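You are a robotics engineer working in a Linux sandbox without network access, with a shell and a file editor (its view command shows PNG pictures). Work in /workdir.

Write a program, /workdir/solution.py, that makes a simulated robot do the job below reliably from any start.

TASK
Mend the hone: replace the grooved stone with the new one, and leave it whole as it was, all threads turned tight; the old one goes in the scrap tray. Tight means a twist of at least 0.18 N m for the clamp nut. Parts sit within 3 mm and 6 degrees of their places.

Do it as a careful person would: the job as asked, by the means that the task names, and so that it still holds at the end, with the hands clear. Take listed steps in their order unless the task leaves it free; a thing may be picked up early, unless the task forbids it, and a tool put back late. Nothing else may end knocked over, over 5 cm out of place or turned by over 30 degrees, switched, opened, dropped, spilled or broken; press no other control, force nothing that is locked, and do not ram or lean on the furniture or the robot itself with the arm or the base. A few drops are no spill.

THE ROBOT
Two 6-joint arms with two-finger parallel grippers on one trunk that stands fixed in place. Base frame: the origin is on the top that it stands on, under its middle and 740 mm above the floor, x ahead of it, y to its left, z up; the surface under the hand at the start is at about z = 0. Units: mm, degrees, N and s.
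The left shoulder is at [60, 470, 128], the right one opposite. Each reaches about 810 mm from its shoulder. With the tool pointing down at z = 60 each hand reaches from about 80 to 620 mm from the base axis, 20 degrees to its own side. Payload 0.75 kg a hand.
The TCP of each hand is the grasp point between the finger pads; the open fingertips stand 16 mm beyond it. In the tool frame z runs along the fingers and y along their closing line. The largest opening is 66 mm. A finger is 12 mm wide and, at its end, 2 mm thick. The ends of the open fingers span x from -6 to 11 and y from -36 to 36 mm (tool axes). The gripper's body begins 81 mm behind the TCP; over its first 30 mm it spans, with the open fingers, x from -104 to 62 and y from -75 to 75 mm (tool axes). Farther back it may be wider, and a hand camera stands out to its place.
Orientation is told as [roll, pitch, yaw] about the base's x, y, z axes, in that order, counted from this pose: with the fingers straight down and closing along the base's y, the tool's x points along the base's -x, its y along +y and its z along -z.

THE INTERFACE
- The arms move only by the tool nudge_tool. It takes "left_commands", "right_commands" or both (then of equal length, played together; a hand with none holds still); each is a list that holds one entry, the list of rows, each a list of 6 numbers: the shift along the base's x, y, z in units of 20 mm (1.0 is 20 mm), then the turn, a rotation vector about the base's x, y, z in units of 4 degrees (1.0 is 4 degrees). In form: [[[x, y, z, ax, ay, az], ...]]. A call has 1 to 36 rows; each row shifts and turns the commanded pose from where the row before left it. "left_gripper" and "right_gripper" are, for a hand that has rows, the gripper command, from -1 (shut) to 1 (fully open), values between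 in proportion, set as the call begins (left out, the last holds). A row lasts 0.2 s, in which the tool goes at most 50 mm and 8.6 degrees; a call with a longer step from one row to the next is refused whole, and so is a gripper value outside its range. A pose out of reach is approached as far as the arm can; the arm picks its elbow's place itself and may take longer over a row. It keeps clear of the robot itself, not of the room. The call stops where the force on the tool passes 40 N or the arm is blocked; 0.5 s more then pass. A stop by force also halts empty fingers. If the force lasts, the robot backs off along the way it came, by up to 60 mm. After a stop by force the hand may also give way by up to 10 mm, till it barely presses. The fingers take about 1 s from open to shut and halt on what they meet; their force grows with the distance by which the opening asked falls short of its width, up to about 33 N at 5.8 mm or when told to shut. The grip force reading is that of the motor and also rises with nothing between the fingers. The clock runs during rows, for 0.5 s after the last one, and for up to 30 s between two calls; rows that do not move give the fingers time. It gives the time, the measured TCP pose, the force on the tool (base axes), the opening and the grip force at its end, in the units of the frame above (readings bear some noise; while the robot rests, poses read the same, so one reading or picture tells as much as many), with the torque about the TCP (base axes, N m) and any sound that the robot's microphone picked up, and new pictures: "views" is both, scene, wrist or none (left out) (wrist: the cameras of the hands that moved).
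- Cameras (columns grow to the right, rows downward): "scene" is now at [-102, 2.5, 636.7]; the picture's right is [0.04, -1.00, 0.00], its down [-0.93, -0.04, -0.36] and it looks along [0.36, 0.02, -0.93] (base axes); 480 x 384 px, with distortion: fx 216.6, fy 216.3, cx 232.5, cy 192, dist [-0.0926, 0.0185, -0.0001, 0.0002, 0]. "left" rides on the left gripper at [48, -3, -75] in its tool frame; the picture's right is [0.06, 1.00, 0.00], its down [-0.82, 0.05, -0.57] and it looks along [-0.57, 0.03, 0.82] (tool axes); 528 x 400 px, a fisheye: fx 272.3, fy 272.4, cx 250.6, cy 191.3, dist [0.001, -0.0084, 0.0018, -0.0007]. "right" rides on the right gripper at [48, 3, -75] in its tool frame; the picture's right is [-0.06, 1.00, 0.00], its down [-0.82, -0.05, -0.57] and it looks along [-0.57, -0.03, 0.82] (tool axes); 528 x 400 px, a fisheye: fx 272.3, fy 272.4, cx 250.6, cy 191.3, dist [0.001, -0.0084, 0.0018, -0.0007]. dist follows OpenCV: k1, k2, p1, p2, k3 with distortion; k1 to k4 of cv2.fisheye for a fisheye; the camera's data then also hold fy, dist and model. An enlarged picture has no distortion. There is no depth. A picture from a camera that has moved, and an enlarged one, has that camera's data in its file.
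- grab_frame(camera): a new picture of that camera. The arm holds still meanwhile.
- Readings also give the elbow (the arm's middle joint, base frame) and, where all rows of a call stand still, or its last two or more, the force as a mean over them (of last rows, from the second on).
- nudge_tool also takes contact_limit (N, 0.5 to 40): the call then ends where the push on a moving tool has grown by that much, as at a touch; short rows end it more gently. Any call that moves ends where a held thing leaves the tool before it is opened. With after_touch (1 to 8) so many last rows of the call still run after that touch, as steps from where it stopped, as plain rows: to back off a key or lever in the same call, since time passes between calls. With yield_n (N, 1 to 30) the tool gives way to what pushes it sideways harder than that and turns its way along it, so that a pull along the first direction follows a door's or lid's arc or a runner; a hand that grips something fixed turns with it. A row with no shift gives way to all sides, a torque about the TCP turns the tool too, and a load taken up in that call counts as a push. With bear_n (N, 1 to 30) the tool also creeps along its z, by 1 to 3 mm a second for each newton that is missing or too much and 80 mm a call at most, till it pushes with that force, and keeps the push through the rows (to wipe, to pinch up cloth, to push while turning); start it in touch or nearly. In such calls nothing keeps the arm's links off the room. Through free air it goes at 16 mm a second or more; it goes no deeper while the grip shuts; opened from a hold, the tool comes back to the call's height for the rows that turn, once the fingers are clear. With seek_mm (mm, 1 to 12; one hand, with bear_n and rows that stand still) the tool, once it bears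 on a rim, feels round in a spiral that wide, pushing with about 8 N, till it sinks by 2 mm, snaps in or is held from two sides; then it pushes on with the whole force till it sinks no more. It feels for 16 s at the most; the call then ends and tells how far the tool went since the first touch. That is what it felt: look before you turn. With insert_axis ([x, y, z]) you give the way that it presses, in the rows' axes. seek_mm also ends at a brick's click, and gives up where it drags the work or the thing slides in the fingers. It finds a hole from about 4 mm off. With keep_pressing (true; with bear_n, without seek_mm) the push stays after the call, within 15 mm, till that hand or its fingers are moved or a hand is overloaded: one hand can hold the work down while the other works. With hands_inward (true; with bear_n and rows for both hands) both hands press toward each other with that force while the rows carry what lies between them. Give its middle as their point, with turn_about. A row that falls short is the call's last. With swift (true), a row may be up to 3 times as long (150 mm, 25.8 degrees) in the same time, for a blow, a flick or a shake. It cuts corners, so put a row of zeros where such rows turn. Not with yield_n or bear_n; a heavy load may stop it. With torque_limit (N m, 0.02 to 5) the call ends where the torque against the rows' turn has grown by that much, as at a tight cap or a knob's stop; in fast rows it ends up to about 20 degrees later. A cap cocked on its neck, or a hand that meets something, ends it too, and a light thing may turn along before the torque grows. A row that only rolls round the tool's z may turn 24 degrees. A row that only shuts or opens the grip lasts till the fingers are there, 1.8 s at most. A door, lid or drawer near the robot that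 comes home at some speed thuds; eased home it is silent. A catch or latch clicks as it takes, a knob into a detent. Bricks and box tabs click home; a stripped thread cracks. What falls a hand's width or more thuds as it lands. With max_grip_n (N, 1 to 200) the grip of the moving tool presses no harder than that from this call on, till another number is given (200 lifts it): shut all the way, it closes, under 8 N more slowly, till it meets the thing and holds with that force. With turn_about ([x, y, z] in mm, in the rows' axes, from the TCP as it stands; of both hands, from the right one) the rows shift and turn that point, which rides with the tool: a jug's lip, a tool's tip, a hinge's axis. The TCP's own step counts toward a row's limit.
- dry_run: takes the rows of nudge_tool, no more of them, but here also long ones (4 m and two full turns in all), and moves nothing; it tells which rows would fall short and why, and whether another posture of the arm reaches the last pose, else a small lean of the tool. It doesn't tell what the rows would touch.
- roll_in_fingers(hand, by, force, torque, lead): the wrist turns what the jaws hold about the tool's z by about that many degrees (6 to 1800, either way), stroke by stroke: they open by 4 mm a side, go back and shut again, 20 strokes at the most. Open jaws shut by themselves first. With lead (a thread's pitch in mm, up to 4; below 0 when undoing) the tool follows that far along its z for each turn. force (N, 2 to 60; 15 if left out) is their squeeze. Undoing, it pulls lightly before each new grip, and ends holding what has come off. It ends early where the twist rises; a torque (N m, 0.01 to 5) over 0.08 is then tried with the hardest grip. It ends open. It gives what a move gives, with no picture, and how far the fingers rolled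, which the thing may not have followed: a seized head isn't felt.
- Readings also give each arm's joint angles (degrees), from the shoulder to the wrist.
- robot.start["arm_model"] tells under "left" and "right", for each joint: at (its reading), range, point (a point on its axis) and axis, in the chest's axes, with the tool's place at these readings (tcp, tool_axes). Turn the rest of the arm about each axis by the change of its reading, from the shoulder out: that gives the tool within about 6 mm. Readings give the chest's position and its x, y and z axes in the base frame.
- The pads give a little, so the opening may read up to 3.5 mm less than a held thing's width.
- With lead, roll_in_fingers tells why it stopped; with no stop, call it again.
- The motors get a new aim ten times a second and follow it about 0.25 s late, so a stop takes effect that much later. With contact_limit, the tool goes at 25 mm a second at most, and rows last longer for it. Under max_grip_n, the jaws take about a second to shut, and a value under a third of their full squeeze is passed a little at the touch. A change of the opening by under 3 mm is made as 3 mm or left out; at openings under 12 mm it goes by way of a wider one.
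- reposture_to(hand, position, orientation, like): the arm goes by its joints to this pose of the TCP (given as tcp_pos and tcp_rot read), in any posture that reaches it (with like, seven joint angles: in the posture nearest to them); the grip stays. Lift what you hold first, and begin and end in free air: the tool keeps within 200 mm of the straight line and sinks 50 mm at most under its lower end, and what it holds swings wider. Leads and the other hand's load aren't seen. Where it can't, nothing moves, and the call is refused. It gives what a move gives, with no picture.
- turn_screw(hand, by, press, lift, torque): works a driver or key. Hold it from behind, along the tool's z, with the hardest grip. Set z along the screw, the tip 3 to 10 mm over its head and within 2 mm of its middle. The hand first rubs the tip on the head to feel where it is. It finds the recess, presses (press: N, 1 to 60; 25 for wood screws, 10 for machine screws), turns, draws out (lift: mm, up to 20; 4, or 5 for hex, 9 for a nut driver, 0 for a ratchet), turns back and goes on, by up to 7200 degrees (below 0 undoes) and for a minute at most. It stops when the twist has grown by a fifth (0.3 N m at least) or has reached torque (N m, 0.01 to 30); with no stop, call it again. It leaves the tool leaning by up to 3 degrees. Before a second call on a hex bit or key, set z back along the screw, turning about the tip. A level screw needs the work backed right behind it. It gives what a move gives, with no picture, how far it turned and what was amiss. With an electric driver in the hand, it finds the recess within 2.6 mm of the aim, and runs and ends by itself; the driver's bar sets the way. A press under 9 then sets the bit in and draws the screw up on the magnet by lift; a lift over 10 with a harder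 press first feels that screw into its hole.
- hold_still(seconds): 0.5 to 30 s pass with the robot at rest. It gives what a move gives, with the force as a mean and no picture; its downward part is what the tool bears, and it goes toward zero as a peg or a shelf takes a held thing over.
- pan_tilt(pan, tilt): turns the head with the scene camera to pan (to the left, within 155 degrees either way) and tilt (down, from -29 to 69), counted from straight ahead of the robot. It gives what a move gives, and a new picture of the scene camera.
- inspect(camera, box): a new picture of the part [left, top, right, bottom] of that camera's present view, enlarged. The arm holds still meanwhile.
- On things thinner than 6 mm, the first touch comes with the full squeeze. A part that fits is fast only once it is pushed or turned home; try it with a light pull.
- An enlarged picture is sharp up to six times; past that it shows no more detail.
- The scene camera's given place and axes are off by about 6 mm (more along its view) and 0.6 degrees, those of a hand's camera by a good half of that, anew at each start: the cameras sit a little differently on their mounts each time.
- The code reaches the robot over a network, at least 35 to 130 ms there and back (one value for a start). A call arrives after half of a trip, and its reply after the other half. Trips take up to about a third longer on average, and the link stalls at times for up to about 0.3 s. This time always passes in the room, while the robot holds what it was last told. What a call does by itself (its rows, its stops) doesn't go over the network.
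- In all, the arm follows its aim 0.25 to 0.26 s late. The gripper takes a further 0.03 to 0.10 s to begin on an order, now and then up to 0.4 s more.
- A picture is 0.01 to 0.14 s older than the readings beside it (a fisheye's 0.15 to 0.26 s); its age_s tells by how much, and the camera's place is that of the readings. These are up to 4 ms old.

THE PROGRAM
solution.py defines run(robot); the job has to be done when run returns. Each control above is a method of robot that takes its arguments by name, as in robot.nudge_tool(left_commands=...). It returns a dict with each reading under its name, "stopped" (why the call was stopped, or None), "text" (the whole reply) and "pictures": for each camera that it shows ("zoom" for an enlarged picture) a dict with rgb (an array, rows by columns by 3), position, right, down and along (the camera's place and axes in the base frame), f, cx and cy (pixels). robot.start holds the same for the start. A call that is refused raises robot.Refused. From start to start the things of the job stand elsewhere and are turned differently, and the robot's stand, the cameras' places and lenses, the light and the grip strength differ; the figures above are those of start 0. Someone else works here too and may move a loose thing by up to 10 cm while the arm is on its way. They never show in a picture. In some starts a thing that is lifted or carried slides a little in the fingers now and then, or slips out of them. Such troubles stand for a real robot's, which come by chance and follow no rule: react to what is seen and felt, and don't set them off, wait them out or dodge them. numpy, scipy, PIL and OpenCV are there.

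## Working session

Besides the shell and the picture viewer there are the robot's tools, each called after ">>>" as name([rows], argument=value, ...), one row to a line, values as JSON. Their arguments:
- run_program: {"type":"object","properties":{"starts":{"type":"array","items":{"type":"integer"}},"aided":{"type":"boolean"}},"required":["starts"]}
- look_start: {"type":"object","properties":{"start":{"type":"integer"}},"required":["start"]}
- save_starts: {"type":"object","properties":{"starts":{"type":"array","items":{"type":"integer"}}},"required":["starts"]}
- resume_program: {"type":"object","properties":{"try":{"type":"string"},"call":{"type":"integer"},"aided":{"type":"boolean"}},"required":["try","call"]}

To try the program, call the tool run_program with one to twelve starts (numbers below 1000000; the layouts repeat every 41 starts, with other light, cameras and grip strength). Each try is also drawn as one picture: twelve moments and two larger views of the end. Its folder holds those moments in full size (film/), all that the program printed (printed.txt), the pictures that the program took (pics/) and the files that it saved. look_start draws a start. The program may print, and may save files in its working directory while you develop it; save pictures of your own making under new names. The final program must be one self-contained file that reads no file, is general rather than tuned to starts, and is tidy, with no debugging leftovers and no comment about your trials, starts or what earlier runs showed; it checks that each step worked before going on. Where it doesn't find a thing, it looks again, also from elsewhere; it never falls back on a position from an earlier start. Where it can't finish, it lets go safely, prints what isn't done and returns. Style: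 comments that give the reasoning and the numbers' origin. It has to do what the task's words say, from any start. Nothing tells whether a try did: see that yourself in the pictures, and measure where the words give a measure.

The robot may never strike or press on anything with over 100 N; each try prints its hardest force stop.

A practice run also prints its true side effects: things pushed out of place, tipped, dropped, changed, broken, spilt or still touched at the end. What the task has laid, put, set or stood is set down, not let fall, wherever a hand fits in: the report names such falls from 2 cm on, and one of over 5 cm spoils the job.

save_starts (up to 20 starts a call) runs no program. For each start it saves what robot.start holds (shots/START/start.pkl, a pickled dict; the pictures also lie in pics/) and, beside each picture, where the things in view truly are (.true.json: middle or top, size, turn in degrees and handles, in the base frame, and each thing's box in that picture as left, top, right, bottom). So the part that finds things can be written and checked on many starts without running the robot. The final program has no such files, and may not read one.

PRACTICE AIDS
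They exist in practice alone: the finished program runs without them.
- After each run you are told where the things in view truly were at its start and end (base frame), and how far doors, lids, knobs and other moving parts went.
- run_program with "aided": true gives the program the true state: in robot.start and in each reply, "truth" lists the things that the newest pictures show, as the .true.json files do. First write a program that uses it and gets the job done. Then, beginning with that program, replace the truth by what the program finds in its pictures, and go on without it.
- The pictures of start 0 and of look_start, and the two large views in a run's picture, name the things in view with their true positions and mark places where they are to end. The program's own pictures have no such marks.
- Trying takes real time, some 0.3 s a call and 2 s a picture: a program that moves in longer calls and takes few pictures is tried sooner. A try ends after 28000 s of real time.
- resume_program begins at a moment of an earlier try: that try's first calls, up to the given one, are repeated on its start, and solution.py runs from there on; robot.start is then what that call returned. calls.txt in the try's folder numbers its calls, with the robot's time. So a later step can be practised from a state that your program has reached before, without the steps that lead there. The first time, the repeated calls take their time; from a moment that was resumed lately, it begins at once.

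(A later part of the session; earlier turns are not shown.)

```bash
cd /workdir; ls; wc -l src/*; cat build.sh; cat src/00_head.py src/10_geo.py src/20_model.py
```

```text
build.sh
dev
exp.py
mont.py
pics
runs
shots
solution.py
src
start0
tab.py
    4 src/00_head.py
   70 src/10_geo.py
   73 src/20_model.py
  214 src/30_view.py
   96 src/35_search.py
  210 src/40_hand.py
  423 src/50_job.py
 1090 total
cd /workdir; cat src/*.py > dev/sol.py
import cv2
import numpy as np
from scipy.spatial.transform import Rotation

# ---------------------------------------------------------------- geometry
# A pose is a 4 x 4 matrix; lengths are in mm, angles in degrees.

inv = np.linalg.inv
norm = np.linalg.norm


def turn(vector):
    return Rotation.from_rotvec(vector, degrees=True).as_matrix()


def turn_vector(matrix):
    return Rotation.from_matrix(matrix).as_rotvec(degrees=True)


def pose(place=(0, 0, 0), axes=None):
    result = np.eye(4)
    result[:3, 3] = place
    if axes is not None:
        result[:3, :3] = axes
    return result


def flat(x, y, z=0.0, yaw=0.0):
    """A level pose."""
    return pose((x, y, z), turn((0, 0, yaw)))


def pose_of(six):
    return pose(six[:3], turn(six[3:]))


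def six_of(frame):
    return np.r_[frame[:3, 3], turn_vector(frame[:3, :3])]


def gap(target, now):
    """Shift and turn, in base axes, that lead from one pose to another."""
    return np.r_[target[:3, 3] - now[:3, 3], turn_vector(target[:3, :3] @ now[:3, :3].T)]


def stepped(frame, step):
    return pose(frame[:3, 3] + step[:3], turn(step[3:]) @ frame[:3, :3])


def above(tool, height):
    """The pose so far back along a downward tool's own axis."""
    return tool @ pose((0, 0, -height))


def carry(frame, points):
    return np.asarray(points, float) @ frame[:3, :3].T + frame[:3, 3]


def yaw_of(frame):
    return np.degrees(np.arctan2(frame[1, 0], frame[0, 0]))


def tilt_of(frame):
    return np.degrees(np.arccos(np.clip(frame[2, 2], -1, 1)))


def wrap(angle, period=360.0):
    return (angle + period / 2) % period - period / 2


def ramp(value, zero, one):
    return np.clip((value - zero) / (one - zero), 0, 1)


# ---------------------------------------------------------------- the things
# Sizes are measured from camera pictures. Boxes are (lowest corner, highest corner).
# The hone's frame lies on the table under the stud, x from the stone toward the dowel.
# A loose part's frame lies in its middle, x along its length.

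PLATE = ((-179, -40, 0), (41, 40, 12))
BLOCK = ((-19, -25, 12), (31, 25, 38))          # carries the stud and the dowel
SCREWS = [(x, y, 12) for x in (-169.7, 31.5) for y in (-33.3, 33.3)]
SCREW_RADIUS = 3.7
STONE = ((-65, -18, -13), (65, 18, 13))
CLAMP = ((-39, -18, -7), (39, 18, 7))           # its holes lie on the +x side
NUT = ((-11, -11, -7), (11, 11, 7))             # stands for the round nut in sight tests
NUT_RADIUS, BORE_RADIUS = 12.58, 5.23           # the two rims of its flat top
DOWEL_HOLE = 28.5                               # along the clamp
TRAY = ((-95, -55, -12.5), (95, 55, 12.5))
TRUNK_RADIUS = 58.0                             # the robot's own foot, at the base's origin
STONE_SEAT, CLAMP_SEAT, NUT_SEAT = flat(-84, 0, 25), flat(-8, 0, 45), flat(0, 0, 59)

# A finger's outline as its hand camera sees it (tool frame, y from the pad): the two
# corners of the tip, a point down the pad's edge and a point along the finger's back.
FINGER = np.array([[9.14, 0.22, 15.88], [-0.85, -0.1, 15.07],
                   [-19.44, 5.15, -35.26], [23.25, 33.29, -55.75]])
DOWN = np.diag([1.0, -1.0, -1.0])               # tool axes: fingers down, camera toward +x


def box_outline(box, eye, spacing=4.0):
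    """Points, directions and outward normals along a box's silhouette, seen from eye."""
    low, high = np.array(box, float)
    points, along, outward = [], [], []
    for a in range(3):
        b, c = (a + 1) % 3, (a + 2) % 3
        for sb, sc in ((-1, -1), (-1, 1), (1, -1), (1, 1)):
            at_b, at_c = (high if sb > 0 else low)[b], (high if sc > 0 else low)[c]
            if (sb * (eye[b] - at_b) > 0) == (sc * (eye[c] - at_c) > 0):
                continue
            count = max(2, int((high[a] - low[a]) / spacing))
            edge = np.zeros((count, 3))
            edge[:, a], edge[:, b], edge[:, c] = np.linspace(low[a] + 2, high[a] - 2, count), at_b, at_c
            points.append(edge)
            along.append(np.tile(np.eye(3)[a], (count, 1)))
            outward.append(np.tile(sb * np.eye(3)[b] + sc * np.eye(3)[c], (count, 1)))
    return np.vstack(points), np.vstack(along), np.vstack(outward)


def circle(middle, radius, count=12):
    angle = np.arange(count) * 2 * np.pi / count + 0.1
    outward = np.c_[np.cos(angle), np.sin(angle), 0 * angle]
    return np.array(middle) + radius * outward, outward[:, [1, 0, 2]] * [-1, 1, 0], outward


def finger_outline(opening):
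    tip, heel, pad, back = FINGER
    points, along, outward = [], [], []
    for mirror in (np.array([1, 1, 1]), np.array([1, -1, 1])):
        for a, b, out, share in ((tip, heel, (0, -1, 0), np.linspace(0.25, 0.75, 5)),
                                 (heel, pad, (-0.3, -1, 0), np.linspace(0.06, 0.75, 14)),
                                 (tip, back, (1, 0.3, 0.5), np.linspace(0.08, 0.75, 12))):
            points.append((a + share[:, None] * (b - a) + [0, opening / 2, 0]) * mirror)
            along.append(np.tile((b - a) / norm(b - a) * mirror, (len(share), 1)))
            outward.append(np.tile(out * mirror, (len(share), 1)))
    return np.vstack(points), np.vstack(along), np.vstack(outward)


def screened(eye, points, frame, box, margin=2.0):
    """Which of the points a box, standing at frame, hides from eye."""
    local = inv(frame)
    eye, ray = carry(local, eye), carry(local, points) - carry(local, eye)
    ray[np.abs(ray) < 1e-9] = 1e-9
    a, b = (np.array(box[0]) - margin - eye) / ray, (np.array(box[1]) + margin - eye) / ray
    enter, leave = np.minimum(a, b).max(1), np.maximum(a, b).min(1)
    return (enter < leave) & (enter < 1) & (leave > 0)
```

```bash
cd /workdir; cat src/30_view.py src/35_search.py
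```

```text
# ---------------------------------------------------------------- pictures

def sample(image, pixels):
    """Bilinear values of an image at an array (n, m, 2) of pixels."""
    pixels = np.clip(pixels, -1000, 3000).astype(np.float32)
    return cv2.remap(image, pixels[..., 0], pixels[..., 1], cv2.INTER_LINEAR,
                     borderMode=cv2.BORDER_REPLICATE)


class View:
    """A picture, its camera's pose, and maps that tell how well a pixel fits a colour."""

    def __init__(self, picture, camera=None):
        self.lens = picture
        if camera is None:
            u, _, v = np.linalg.svd(np.c_[picture["right"], picture["down"], picture["along"]])
            camera = pose(picture["position"], u @ v)
        self.camera, self.eye = camera, camera[:3, 3]
        self.image = cv2.GaussianBlur(picture["rgb"].astype(np.float32), (0, 0), 0.6)
        # Ratios of the channels hold in light and shade alike.
        r, g, b = np.moveaxis(np.log(cv2.GaussianBlur(self.image, (0, 0), 0.8) + 8), 2, 0)
        green = g - (r + b) / 2
        table = (green > 0.05) & (g > r) & (g > b) & (g > 4.2)
        usual = np.percentile(green[table], 80) if table.sum() > 500 else 0.13
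        bright = (r + g + b) / 3
        # Under any colour cast the table is 0.10 to 0.13 greener than grey things are.
        bare = ramp(green, usual - 0.105, usual - 0.045) * ramp(r - g, 0.08, 0)
        grey = (1 - bare) * ramp(r - b, 0.35, 0.2)
        self.maps = {
            "table": bare * ramp(bright, 3.6, 4.1),
            "solid": 1 - bare,
            "grey": grey,
            "face": grey * ramp(bright, 3.9, 4.3),
            "pale": grey * ramp(bright, 4.1, 4.5),
            "red": ramp(r - g, 0.45, 0.7) * ramp(g - b, 0.4, 0.25),
            "orange": ramp(r - b, 0.25, 0.5) * ramp(g - b, 0.12, 0.25) * ramp(r - g, 0, 0.1),
            "bright": bright,
            "black": ramp(bright, 4.5, 3.8),
        }
        self.clear = np.zeros(bright.shape, np.float32)
        self.clear[5:-5, 5:-5] = 1
        if picture.get("model") == "fisheye":
            # The lens's circle ends 60 degrees off the axis.
            rows, columns = np.indices(bright.shape)
            self.clear *= np.hypot(columns - picture["cx"], rows - picture["cy"]) < picture["f"]
        self.held = []

    def project(self, points):
        lens = self.lens
        x, y, z = np.moveaxis((points - self.eye) @ self.camera[:3, :3], -1, 0)
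        k = lens.get("dist")
        if lens.get("model") == "fisheye":
            r = np.hypot(x, y) + 1e-9
            s = np.arctan2(r, z) ** 2
            scale = np.sqrt(s) * (1 + s * (k[0] + s * (k[1] + s * (k[2] + s * k[3])))) / r
            u, v = x * scale, y * scale
        else:
            u, v = x / np.maximum(z, 1), y / np.maximum(z, 1)
            if k is not None:
                s = u * u + v * v
                scale = 1 + s * (k[0] + s * (k[1] + s * k[4]))
                u, v = (u * scale + 2 * k[2] * u * v + k[3] * (s + 2 * u * u),
                        v * scale + k[2] * (s + 2 * v * v) + 2 * k[3] * u * v)
        return np.stack([lens["cx"] + lens["f"] * u, lens["cy"] + lens.get("fy", lens["f"]) * v], -1)

    def mask_fingers(self, tool, opening):
        tip, heel, pad, back = FINGER
        knuckle = tip + 0.75 * (back - tip)
        corners = np.array([heel + 1.7 * (pad - heel), heel, tip, knuckle,
                            knuckle + [0, 150, 0], pad + [-40, 150, -35], pad + [-40, 0, -35]])
        rim = np.vstack([np.linspace(a, b, 8) for a, b in zip(corners, corners[1:])])
        for side in (1, -1):
            pixels = self.project(carry(tool, (rim + [0, opening / 2, 0]) * [1, side, 1]))
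            pixels = np.clip(pixels, -5000, 5000).astype(np.int32)
            cv2.fillPoly(self.clear, [pixels], 0)
            cv2.polylines(self.clear, [pixels], True, 0, 8)

    def sees(self, points, screens=()):
        return (sample(self.clear, self.project(points)[None])[0] > 0.5) & self.unscreened(points, screens)

    def unscreened(self, points, screens=()):
        free = (points - self.eye) @ self.camera[:3, 2] > 0
        for frame, box in list(screens) + self.held:
            free &= ~screened(self.eye, points, frame, box)
        return free

    def edges(self, kind, points, along, outward, reach):
        """Looks across each model edge, within reach pixels, for the place where the colour
        map falls. Gives these places, the search directions, and where one was found."""
        at = self.project(points)
        tangent = self.project(points + 0.1 * along) - at
        tangent /= norm(tangent, axis=1)[:, None] + 1e-12
        normal = tangent[:, ::-1] * [-1, 1]
        normal *= np.where((normal * (self.project(points + 0.1 * outward) - at)).sum(1) < 0, -1, 1)[:, None]
        offsets = np.arange(-reach - 4, reach + 5.0)
        lines = [at[:, None] + offsets[:, None] * normal[:, None] + k * tangent[:, None] for k in (-1.5, 0, 1.5)]
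        colour = sum(sample(self.image, line) for line in lines) / 3

        def moved(values, by):
            return values[:, 4 + by:len(offsets) - 4 + by]

        step = moved(colour, 1) - moved(colour, -1)
        if kind == "face":
            # Bare metal has no colour of its own: its face ends at the first edge sharper than a shadow's.
            beside = moved(colour, 4) - moved(colour, 2) + moved(colour, -2) - moved(colour, -4)
            sharp = norm(step - beside / 2, axis=2)
            since = np.cumsum(np.maximum.accumulate(sharp > 5 * np.percentile(sharp, 20) + 2, axis=1), axis=1)
            score = sharp * ((since > 0) & (since < 7))
        else:
            member = sum(sample(self.maps[kind], line) for line in lines) / 3
            fall = (moved(member, -2) + moved(member, -3) - moved(member, 2) - moved(member, 3)) / 2
            score = (np.clip(fall - 0.3, 0, 0.5) * norm(step, axis=2)
                     * np.exp(-0.5 * (offsets[4:-4] / reach) ** 2))
        best = score.argmax(1) + 4
        # The edge itself is the centroid of the colour's change around the best pixel.
        near = colour[np.arange(len(at))[:, None], best[:, None] + np.arange(-3, 4)]
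        change = near[:, -2:].sum(1) - near[:, :2].sum(1)
        weight = np.clip((np.diff(near, axis=1) * change[:, None]).sum(2), 0, None) ** 2 + 1e-9
        offset = offsets[best] + weight @ np.arange(-2.5, 3) / weight.sum(1)
        return at + offset[:, None] * normal, normal, score.max(1) > 0.3


def fit(view, outline, guess, spread, reaches=(12, 6, 3), prior=None):
    """Moves a model until its outline lies on the picture's edges.

    outline(frame) lists (colour map, points, directions, normals) in the model's frame.
    spread is how far (mm and degrees, model axes) the pose may be off the prior.
    Gives the pose and the share of the outline that the picture bears out."""
    frame, prior = guess, guess if prior is None else prior
    stiffness = 1 / np.array(spread, float) ** 2
    share = 0.0
    for reach in reaches:
        found, total = [], 0
        for kind, points, along, outward in outline(frame):
            if len(points):
                axes = frame[:3, :3].T
                pixels, normal, ok = view.edges(kind, carry(frame, points), along @ axes, outward @ axes, reach)
                found.append((points[ok], pixels[ok], normal[ok]))
                total += len(points)
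        if sum(len(part[0]) for part in found) < 8:
            return guess, 0.0
        points, pixels, normal = (np.vstack(part) for part in zip(*found))

        def misses(trial):
            return ((view.project(carry(trial, points)) - pixels) * normal).sum(1)

        for _ in range(6):
            miss = misses(frame)
            slope = np.stack([(misses(frame @ step) - miss) / 1e-3 for step in SMALL_STEPS], 1)
            weight = 1 / (1 + (miss * 5 / reach) ** 2)
            frame = frame @ pose_of(-np.linalg.solve(
                slope.T @ (slope * weight[:, None]) + np.diag(stiffness),
                slope.T @ (weight * miss) + six_of(inv(prior) @ frame) * stiffness))
        share = (np.abs(misses(frame)) < 1.2).sum() / total
    return frame, share


SMALL_STEPS = [pose_of(1e-3 * axis) for axis in np.eye(6)]


def slide(view, outline, frame, span):
    """Coarse start for fit: swings the model about the camera, by up to span degrees, to where
    its colours lie inside its outline and not outside."""
    limit = view.lens["f"] * np.radians(span)
    steps = np.arange(-limit, limit, max(1.5, limit / 18))
    shifts = np.stack(np.meshgrid(steps, steps), -1).reshape(-1, 1, 2)
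    score = np.zeros(len(shifts))
    for kind, points, _, outward in outline(frame):
        if len(points) and kind != "bright":
            inner, outer = (view.project(carry(frame, points + k * outward)) for k in (-2.5, 2.5))
            score += (sample(view.maps[kind], inner + shifts) - sample(view.maps[kind], outer + shifts)).sum(1)
    right, down = np.degrees(shifts[score.argmax(), 0] / view.lens["f"])
    return view.camera @ pose(axes=turn((-down, right, 0))) @ inv(view.camera) @ frame


def visible(view, frame, kind, edges, screens=()):
    points, along, outward = edges
    seen = view.sees(carry(frame, points), screens)
    return kind, points[seen], along[seen], outward[seen]


def hone_outline(view, clamped):
    """The plate's rim and its four screws; the red clamp too while the nut fixes it."""
    def outline(frame):
        eye = carry(inv(frame), view.eye)
        nut = [(frame @ NUT_SEAT, ((-13, -13, -5), (13, 13, 7)))]
        screens = nut + [(frame, BLOCK), (frame @ STONE_SEAT, STONE), (frame @ CLAMP_SEAT, CLAMP)]
        parts = [visible(view, frame, "solid", box_outline(PLATE, eye), screens)]
        parts += [visible(view, frame, "bright", circle(screw, SCREW_RADIUS), screens) for screw in SCREWS]
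        if clamped:
            seated = np.array(CLAMP) + CLAMP_SEAT[:3, 3]
            parts.append(visible(view, frame, "red", box_outline(seated, eye, 3), nut))
        return parts
    return outline


def part_outline(view, part):
    """A block's silhouette. Of the nut only the flat top counts: its knurled side mirrors
    whatever is around it."""
    def outline(frame):
        if part.kind == "nut":
            rim = circle((0, 0, 7), NUT_RADIUS, 48)
            if part.in_hand is None:
                return [visible(view, frame, part.colour, rim)]
            points, along, outward = circle((0, 0, 7), BORE_RADIUS, 24)
            return [("face",) + rim, ("face", points, along, -outward)]
        eye = carry(inv(frame), view.eye)
        points, along, outward = box_outline(part.box, eye, 3)
        # In the hand, the end under the camera is seen edge-on and mirrors its surroundings.
        keep = (outward[:, 0] * eye[0] <= 0) | (part.in_hand is None)
        return [visible(view, frame, part.colour, (points[keep], along[keep], outward[keep]))]
    return outline


# ---------------------------------------------------------------- finding things

def patch(box, grow, hole=None):
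    """Points that fill a box's plan, grown by so many mm; with hole, only a band around it."""
    low, high = np.array(box, float)[:, :2]
    points = np.stack(np.meshgrid(*(np.arange(a - grow, b + grow + 0.1, 1.5) for a, b in zip(low, high))), -1)
    points = points.reshape(-1, 2)
    if hole is None:
        return points
    return points[np.maximum(low - points, points - high).max(1) > hole]


def on_table(colour, box):
    """A thing of one colour with bare table around it, unlike its picture on the leaflet.
    A slanted view smears the outline by about half the thing's height."""
    height = box[1][2]
    return [(colour, height, patch(box, -1)), ("table", height, patch(box, height + 14, height + 2))]


# A pattern lists (colour map, height over the table, points of the plan).
PATTERNS = {
    "hone": [("red", 48, patch(((-45, -16, 0), (-14, 16, 0)), -3)),
             ("solid", 10, patch(PLATE, -2)),
             ("table", 10, patch(PLATE, 24, 8))],
    "tray": on_table("solid", TRAY) + [("pale", 4, patch(TRAY, -22))],
    "stone": on_table("orange", STONE),
    "clamp": on_table("red", CLAMP),
    "nut": [("grey", 14, patch(NUT, -2)), ("table", 14, patch(NUT, 22, 12))],
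}


def plan_points(ground, radius, cell, height=0.0):
    """A square grid over the table frame ground; rows run along its y, columns along its x."""
    steps = np.arange(-radius, radius + cell, cell)
    return carry(ground, np.dstack(np.meshgrid(steps, steps) + (np.full((len(steps),) * 2, height),)))


def from_above(view, kind, points):
    """A colour map as if seen from straight above, and where the picture shows it."""
    pixels = view.project(points)
    seen = sample(view.clear, pixels) * view.unscreened(points.reshape(-1, 3)).reshape(points.shape[:2])
    seen *= (points[..., 0] > TRUNK_RADIUS) | (np.abs(points[..., 1]) > TRUNK_RADIUS)
    return sample(view.maps[kind], pixels) * seen, seen


def search(view, name, ground, radius, cell=3.0):
    """Tries a pattern at every turn and every place within radius of the table frame ground.
    Gives the best frame, and a score from 0 to 1: the product of how well its patches fit."""
    pattern = PATTERNS[name]
    half = int(max(norm(points, axis=1).max() for _, _, points in pattern) / cell) + 2
    layers = [from_above(view, kind, plan_points(ground, radius + half * cell, cell, height))
              for kind, height, _ in pattern]
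    best = (ground, 0.0)
    for yaw in {"hone": range(0, 360, 6), "nut": [0]}.get(name, range(-90, 90, 6)):
        score = 1.0
        for (colour, seen), (_, _, points) in zip(layers, pattern):
            column, row = np.rint(points @ turn((0, 0, yaw))[:2, :2].T / cell + half).astype(int).T
            kernel = np.zeros((2 * half + 1,) * 2, np.float32)
            np.add.at(kernel, (row, column), 1 / len(points))
            # Up to four tenths of a patch may be hidden without loss.
            score = score * (cv2.matchTemplate(colour, kernel, cv2.TM_CCORR)
                             / np.maximum(cv2.matchTemplate(seen, kernel, cv2.TM_CCORR), 0.6))
        score = cv2.GaussianBlur(score, (0, 0), 1.0)
        row, column = np.unravel_index(score.argmax(), score.shape)
        if score[row, column] > best[1]:
            best = (ground @ flat(column * cell - radius, row * cell - radius, 0, yaw), score[row, column])
    return best


class Floor:
    """Where the table is bare, from the scene camera."""
    CELL, RADIUS = 5.0, 500

    def __init__(self):
        self.points = plan_points(np.eye(4), self.RADIUS, self.CELL)
        self.bare = np.zeros(self.points.shape[:2], bool)

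    def update(self, view):
        """What the black arms hide stays as it was last seen."""
        table, seen = from_above(view, "table", self.points)
        hidden = cv2.dilate(from_above(view, "black", self.points)[0], np.ones((5, 5))) > 0.3
        self.bare = np.where(hidden | (seen < 0.5), self.bare | (table > 0.6), table > 0.6)

    def within(self, frame, box, grow):
        local = carry(inv(frame), self.points)[..., :2]
        return ((local > np.array(box[0][:2]) - grow) & (local < np.array(box[1][:2]) + grow)).all(-1)

    def room(self, mask):
        """Each cell's distance from the nearest one outside the mask."""
        return cv2.distanceTransform(mask.astype(np.uint8), cv2.DIST_L2, 5) * self.CELL

    def at(self, values, point):
        column, row = np.clip(np.rint((point[:2] + self.RADIUS) / self.CELL), 0, len(values) - 1).astype(int)
        return values[row, column]
```

```bash
cd /workdir; cat src/40_hand.py
```

```text
# ---------------------------------------------------------------- the arms

class Trouble(Exception):
    """A step did not work; the scene has to be looked at anew."""


# How far each of the six joints trails its command before friction lets it go (degrees).
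STICTION = np.array([0.11, 0.75, 0.38, 0.14, 0.18, 0.12])
# A joint this near its aim (about 0.3 mm at the tool, 0.8 mm in height) is left at rest.
NEAR_ENOUGH = np.array([0.035, 0.10, 0.07, 0.09, 0.09, 0.25])
MOVING_JOINTS = [0, 1, 3, 4, 5, 6]
OPEN = 66.0
NEAR_BOX = [100, 0, 400, 300]                   # the part of a hand picture between the fingers
NUT_BOX = [185, 105, 315, 235]                  # and the part where a held nut shows


class Hand:
    """One arm. Its poses are those of the readings; what its camera sees is told in the same
    terms, so the arm's own error drops out wherever it looks before it acts."""

    def __init__(self, job, name):
        self.job, self.name, self.robot = job, name, job.robot
        self.side = 1 if name == "left" else -1
        self.model = self.robot.start["arm_model"][name]
        self.shoulder = np.array(self.model["point"][0][:2])
        self.mount = inv(self.tool) @ View(self.robot.start["pictures"][name]).camera
        self.aim = self.tool                    # the commanded pose
        self.sag, self.stiction = np.zeros(6), STICTION.copy()
        self.hone = None

    def read(self, what):
        return self.job.readings[f"{self.name}_{what}"]

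    @property
    def tool(self):
        level = Rotation.from_euler("xyz", self.read("tcp_rot"), degrees=True).as_matrix()
        return pose(self.read("tcp_pos"), level @ np.diag([-1.0, 1.0, -1.0]))

    @property
    def opening(self):
        return self.read("gripper_width")

    def kinematics(self, joints):
        """The tool's pose at these joint angles, and its change per degree of each joint."""
        chain, axes = np.eye(4), []
        for j, angle in zip(MOVING_JOINTS, joints):
            axis, point = np.array(self.model["axis"][j]), np.array(self.model["point"][j])
            axes.append((chain[:3, :3] @ axis, carry(chain, point)))
            rotation = turn(axis * (angle - self.model["at"][j]))
            chain = chain @ pose(point - rotation @ point, rotation)
        tool = chain @ pose(self.model["tcp"], np.array(self.model["tool_axes"]).T)
        return tool, np.array([np.r_[np.radians(np.cross(a, tool[:3, 3] - p)), a] for a, p in axes]).T

    def bearing(self, frame):
        x, y = frame[:2, 3] - self.shoulder
        return -90 * self.side + np.degrees(np.arctan2(self.side * x, -self.side * y))

    def twist(self, frame):
        """The wrist's roll at a pose: 0 where the camera faces the shoulder."""
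        return wrap(yaw_of(frame) - self.bearing(frame) - 180)

    def ground(self, place, yaw):
        """A frame that lies flat on the table. The readings' tilt error comes from the joints
        beyond the first, so it is that found at the hone, swung round with the arm."""
        swing = self.bearing(flat(*place[:2])) - self.bearing(self.hone)
        axes = turn((0, 0, swing)) @ self.hone[:3, :3] @ turn((0, 0, yaw - swing - yaw_of(self.hone)))
        return pose((*place[:2], self.hone[2, 3]), axes)

    def path(self, start, target, step):
        """Poses along a straight line, turning the way that keeps the wrist within its range."""
        swing = self.bearing(target) + self.twist(target) - self.bearing(start) - self.twist(start)
        rest = turn_vector(target[:3, :3] @ (turn((0, 0, swing)) @ start[:3, :3]).T)
        shift = target[:3, 3] - start[:3, 3]
        count = int(np.ceil(max(norm(shift) / step, (abs(swing) + norm(rest)) / 7.5, 1)))
        return [pose(start[:3, 3] + s * shift, turn(s * rest) @ turn((0, 0, s * swing)) @ start[:3, :3])
                for s in np.arange(1, count + 1) / count]

    def take_aim(self):
        """Rows are steps from a commanded pose that no reading tells; this sets it outright."""
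        self.aim = self.tool
        self.job.call("reposture_to", hand=self.name, position=self.read("tcp_pos"),
                      orientation=self.read("tcp_rot"), like=self.read("joint angles"))

    def play(self, steps, opening=None, **options):
        """Plays steps (mm and degrees) as rows. Tells whether a torque limit ended them."""
        steps = np.array(steps, float)
        if opening is not None:
            options[f"{self.name}_gripper"] = float(np.clip(2 * opening / OPEN - 1, -1, 1))
        for first in range(0, len(steps), 36):
            rows = steps[first:first + 36]
            options[f"{self.name}_commands"] = [(rows / [20, 20, 20, 4, 4, 4]).tolist()]
            stopped = self.job.call("nudge_tool", **options)["stopped"]
            if stopped:
                self.take_aim()
                if "torque_limit" in options and "torque" in stopped:
                    return True
                raise Trouble(f"the {self.name} arm was stopped ({stopped})")
            for row in rows:
                self.aim = stepped(self.aim, row)
        return False

    def command(self, aims, opening=None):
        """Sends the commanded pose through the given ones."""
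        rows = []
        for before, after in zip([self.aim] + aims, aims):
            step = gap(after, before)
            parts = int(np.ceil(max(norm(step[:3]) / 48, norm(step[3:]) / 8.4, 1)))   # a row's limits
            rows += [step / parts] * parts
        self.play(rows, opening)

    def go(self, *targets, step=30.0, opening=None, free=True):
        """Moves through the targets. Each joint's command leads by its sag and stiction, so that
        the tool arrives where it is sent. Moves through free air refine these two."""
        poses = [self.tool]
        for target in targets:
            poses += self.path(poses[-1], target, step)
        joints = np.array(self.read("joint angles"))[MOVING_JOINTS]
        slope = self.kinematics(joints)[1]
        aims = []
        for before, after in zip(poses, poses[1:]):
            change = np.linalg.solve(slope, gap(after, before))
            joints = joints + change
            way = np.sign(change) * (np.abs(change) > NEAR_ENOUGH)
            slope = self.kinematics(joints)[1]
            aims.append(stepped(after, slope @ (self.sag + way * self.stiction)))
        # The arm gets time to arrive, and is then relieved, so that it stands still for pictures.
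        dwell = 3 if norm(gap(poses[-1], poses[-2])[:3]) > 9 else 2
        self.command(aims + aims[-1:] * dwell + [stepped(poses[-1], slope @ self.sag)], opening)
        if free:
            short = np.clip(np.linalg.solve(slope, gap(poses[-1], self.tool)), -1.5, 1.5)
            far = ramp(norm(gap(poses[-1], poses[0])[:3]), 10, 60)
            self.sag = self.sag + (0.45 + 0.5 * far) * short
            self.stiction = np.clip(self.stiction + 0.35 * (1 - far) * way * short, 0.5 * STICTION, 1.6 * STICTION)

    def settle(self, target, across=0.5, along=1.2, tries=6, opening=None):
        """Repeats a move until the readings agree with the target; gives what is left."""
        for attempt in range(tries):
            miss = gap(target, self.tool)
            there = norm(miss[:2]) < across and abs(miss[2]) < along and norm(miss[3:]) < max(0.6, across)
            if (there and opening is None) or (attempt > 1 and norm(miss[:3]) > 4):
                break
            self.go(target, step=30.0 if norm(miss[:3]) > 40 else 8.0, opening=opening)
            opening = None
        return gap(target, self.tool)

    def raised(self, frame, height):
        """A pose so much higher along the true vertical, which is the hone's."""
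        return stepped(frame, np.r_[height * self.hone[:3, 2], 0, 0, 0])

    def height_over(self, frame):
        return (self.tool[:3, 3] - frame[:3, 3]) @ self.hone[:3, 2]

    def relax(self):
        self.go(self.tool, free=False)

    def tug(self):
        """Pulls up by 5 mm, which comes to about 12 N on a fixed thing; tells whether the hand rose."""
        before = self.tool
        self.go(self.raised(before, 5), step=2.5, free=False)
        if self.height_over(before) > 2.2:
            return True
        self.relax()
        return False

    def lower(self, target, start, end):
        """Goes down from start to end (heights over target) in short steps, until something bears
        the hand; the soft arm presses with about 10 N then. Gives the height reached."""
        for height in np.arange(start - 2.5, end - 2.5, -2.5):
            self.go(self.raised(target, height), step=2.5, free=False)
            if self.height_over(target) - height > 3.5:
                self.relax()
                break
        return self.height_over(target)

    def seek(self, force, width):
        """Presses straight down and feels round for the way in."""
        self.job.call("nudge_tool", bear_n=force, seek_mm=width, insert_axis=(-self.hone[:3, 2]).tolist(),
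                      **{f"{self.name}_commands": [np.zeros((3, 6)).tolist()]})
        self.take_aim()
        self.relax()

    def roll(self, angle, step=23.5, **options):
        """Turns the last joint alone; a positive angle is anticlockwise from above."""
        count = int(np.ceil(abs(angle) / step))
        row = np.r_[0, 0, 0, -self.aim[:3, 2] * angle / max(count, 1)]
        return self.play([row] * count, **options)

    def grip(self, opening):
        self.play(np.zeros((1, 6)), opening)

    def look(self, box=None):
        reply = (self.robot.grab_frame(camera=self.name) if box is None
                 else self.robot.inspect(camera=self.name, box=box))
        view = View(reply["pictures"][self.name if box is None else "zoom"], self.tool @ self.mount)
        view.mask_fingers(self.tool, self.opening)
        return view

    def calibrate(self):
        """Finds where the camera sits from how it sees its own fingers. The mount is off by
        some millimetres, most along the view, and by a third of a degree."""
        reply = self.robot.grab_frame(camera=self.name)
        view = View(reply["pictures"][self.name], np.eye(4))
        edges = [("black",) + finger_outline(self.opening)]
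        guess = inv(self.mount)
        tool, share = fit(view, lambda _: edges, guess, [20, 20, 20, 1.2, 1.2, 1.2], (18, 8, 4, 3))
        if share > 0.6:
            self.mount = inv(tool)
        return share > 0.6
```

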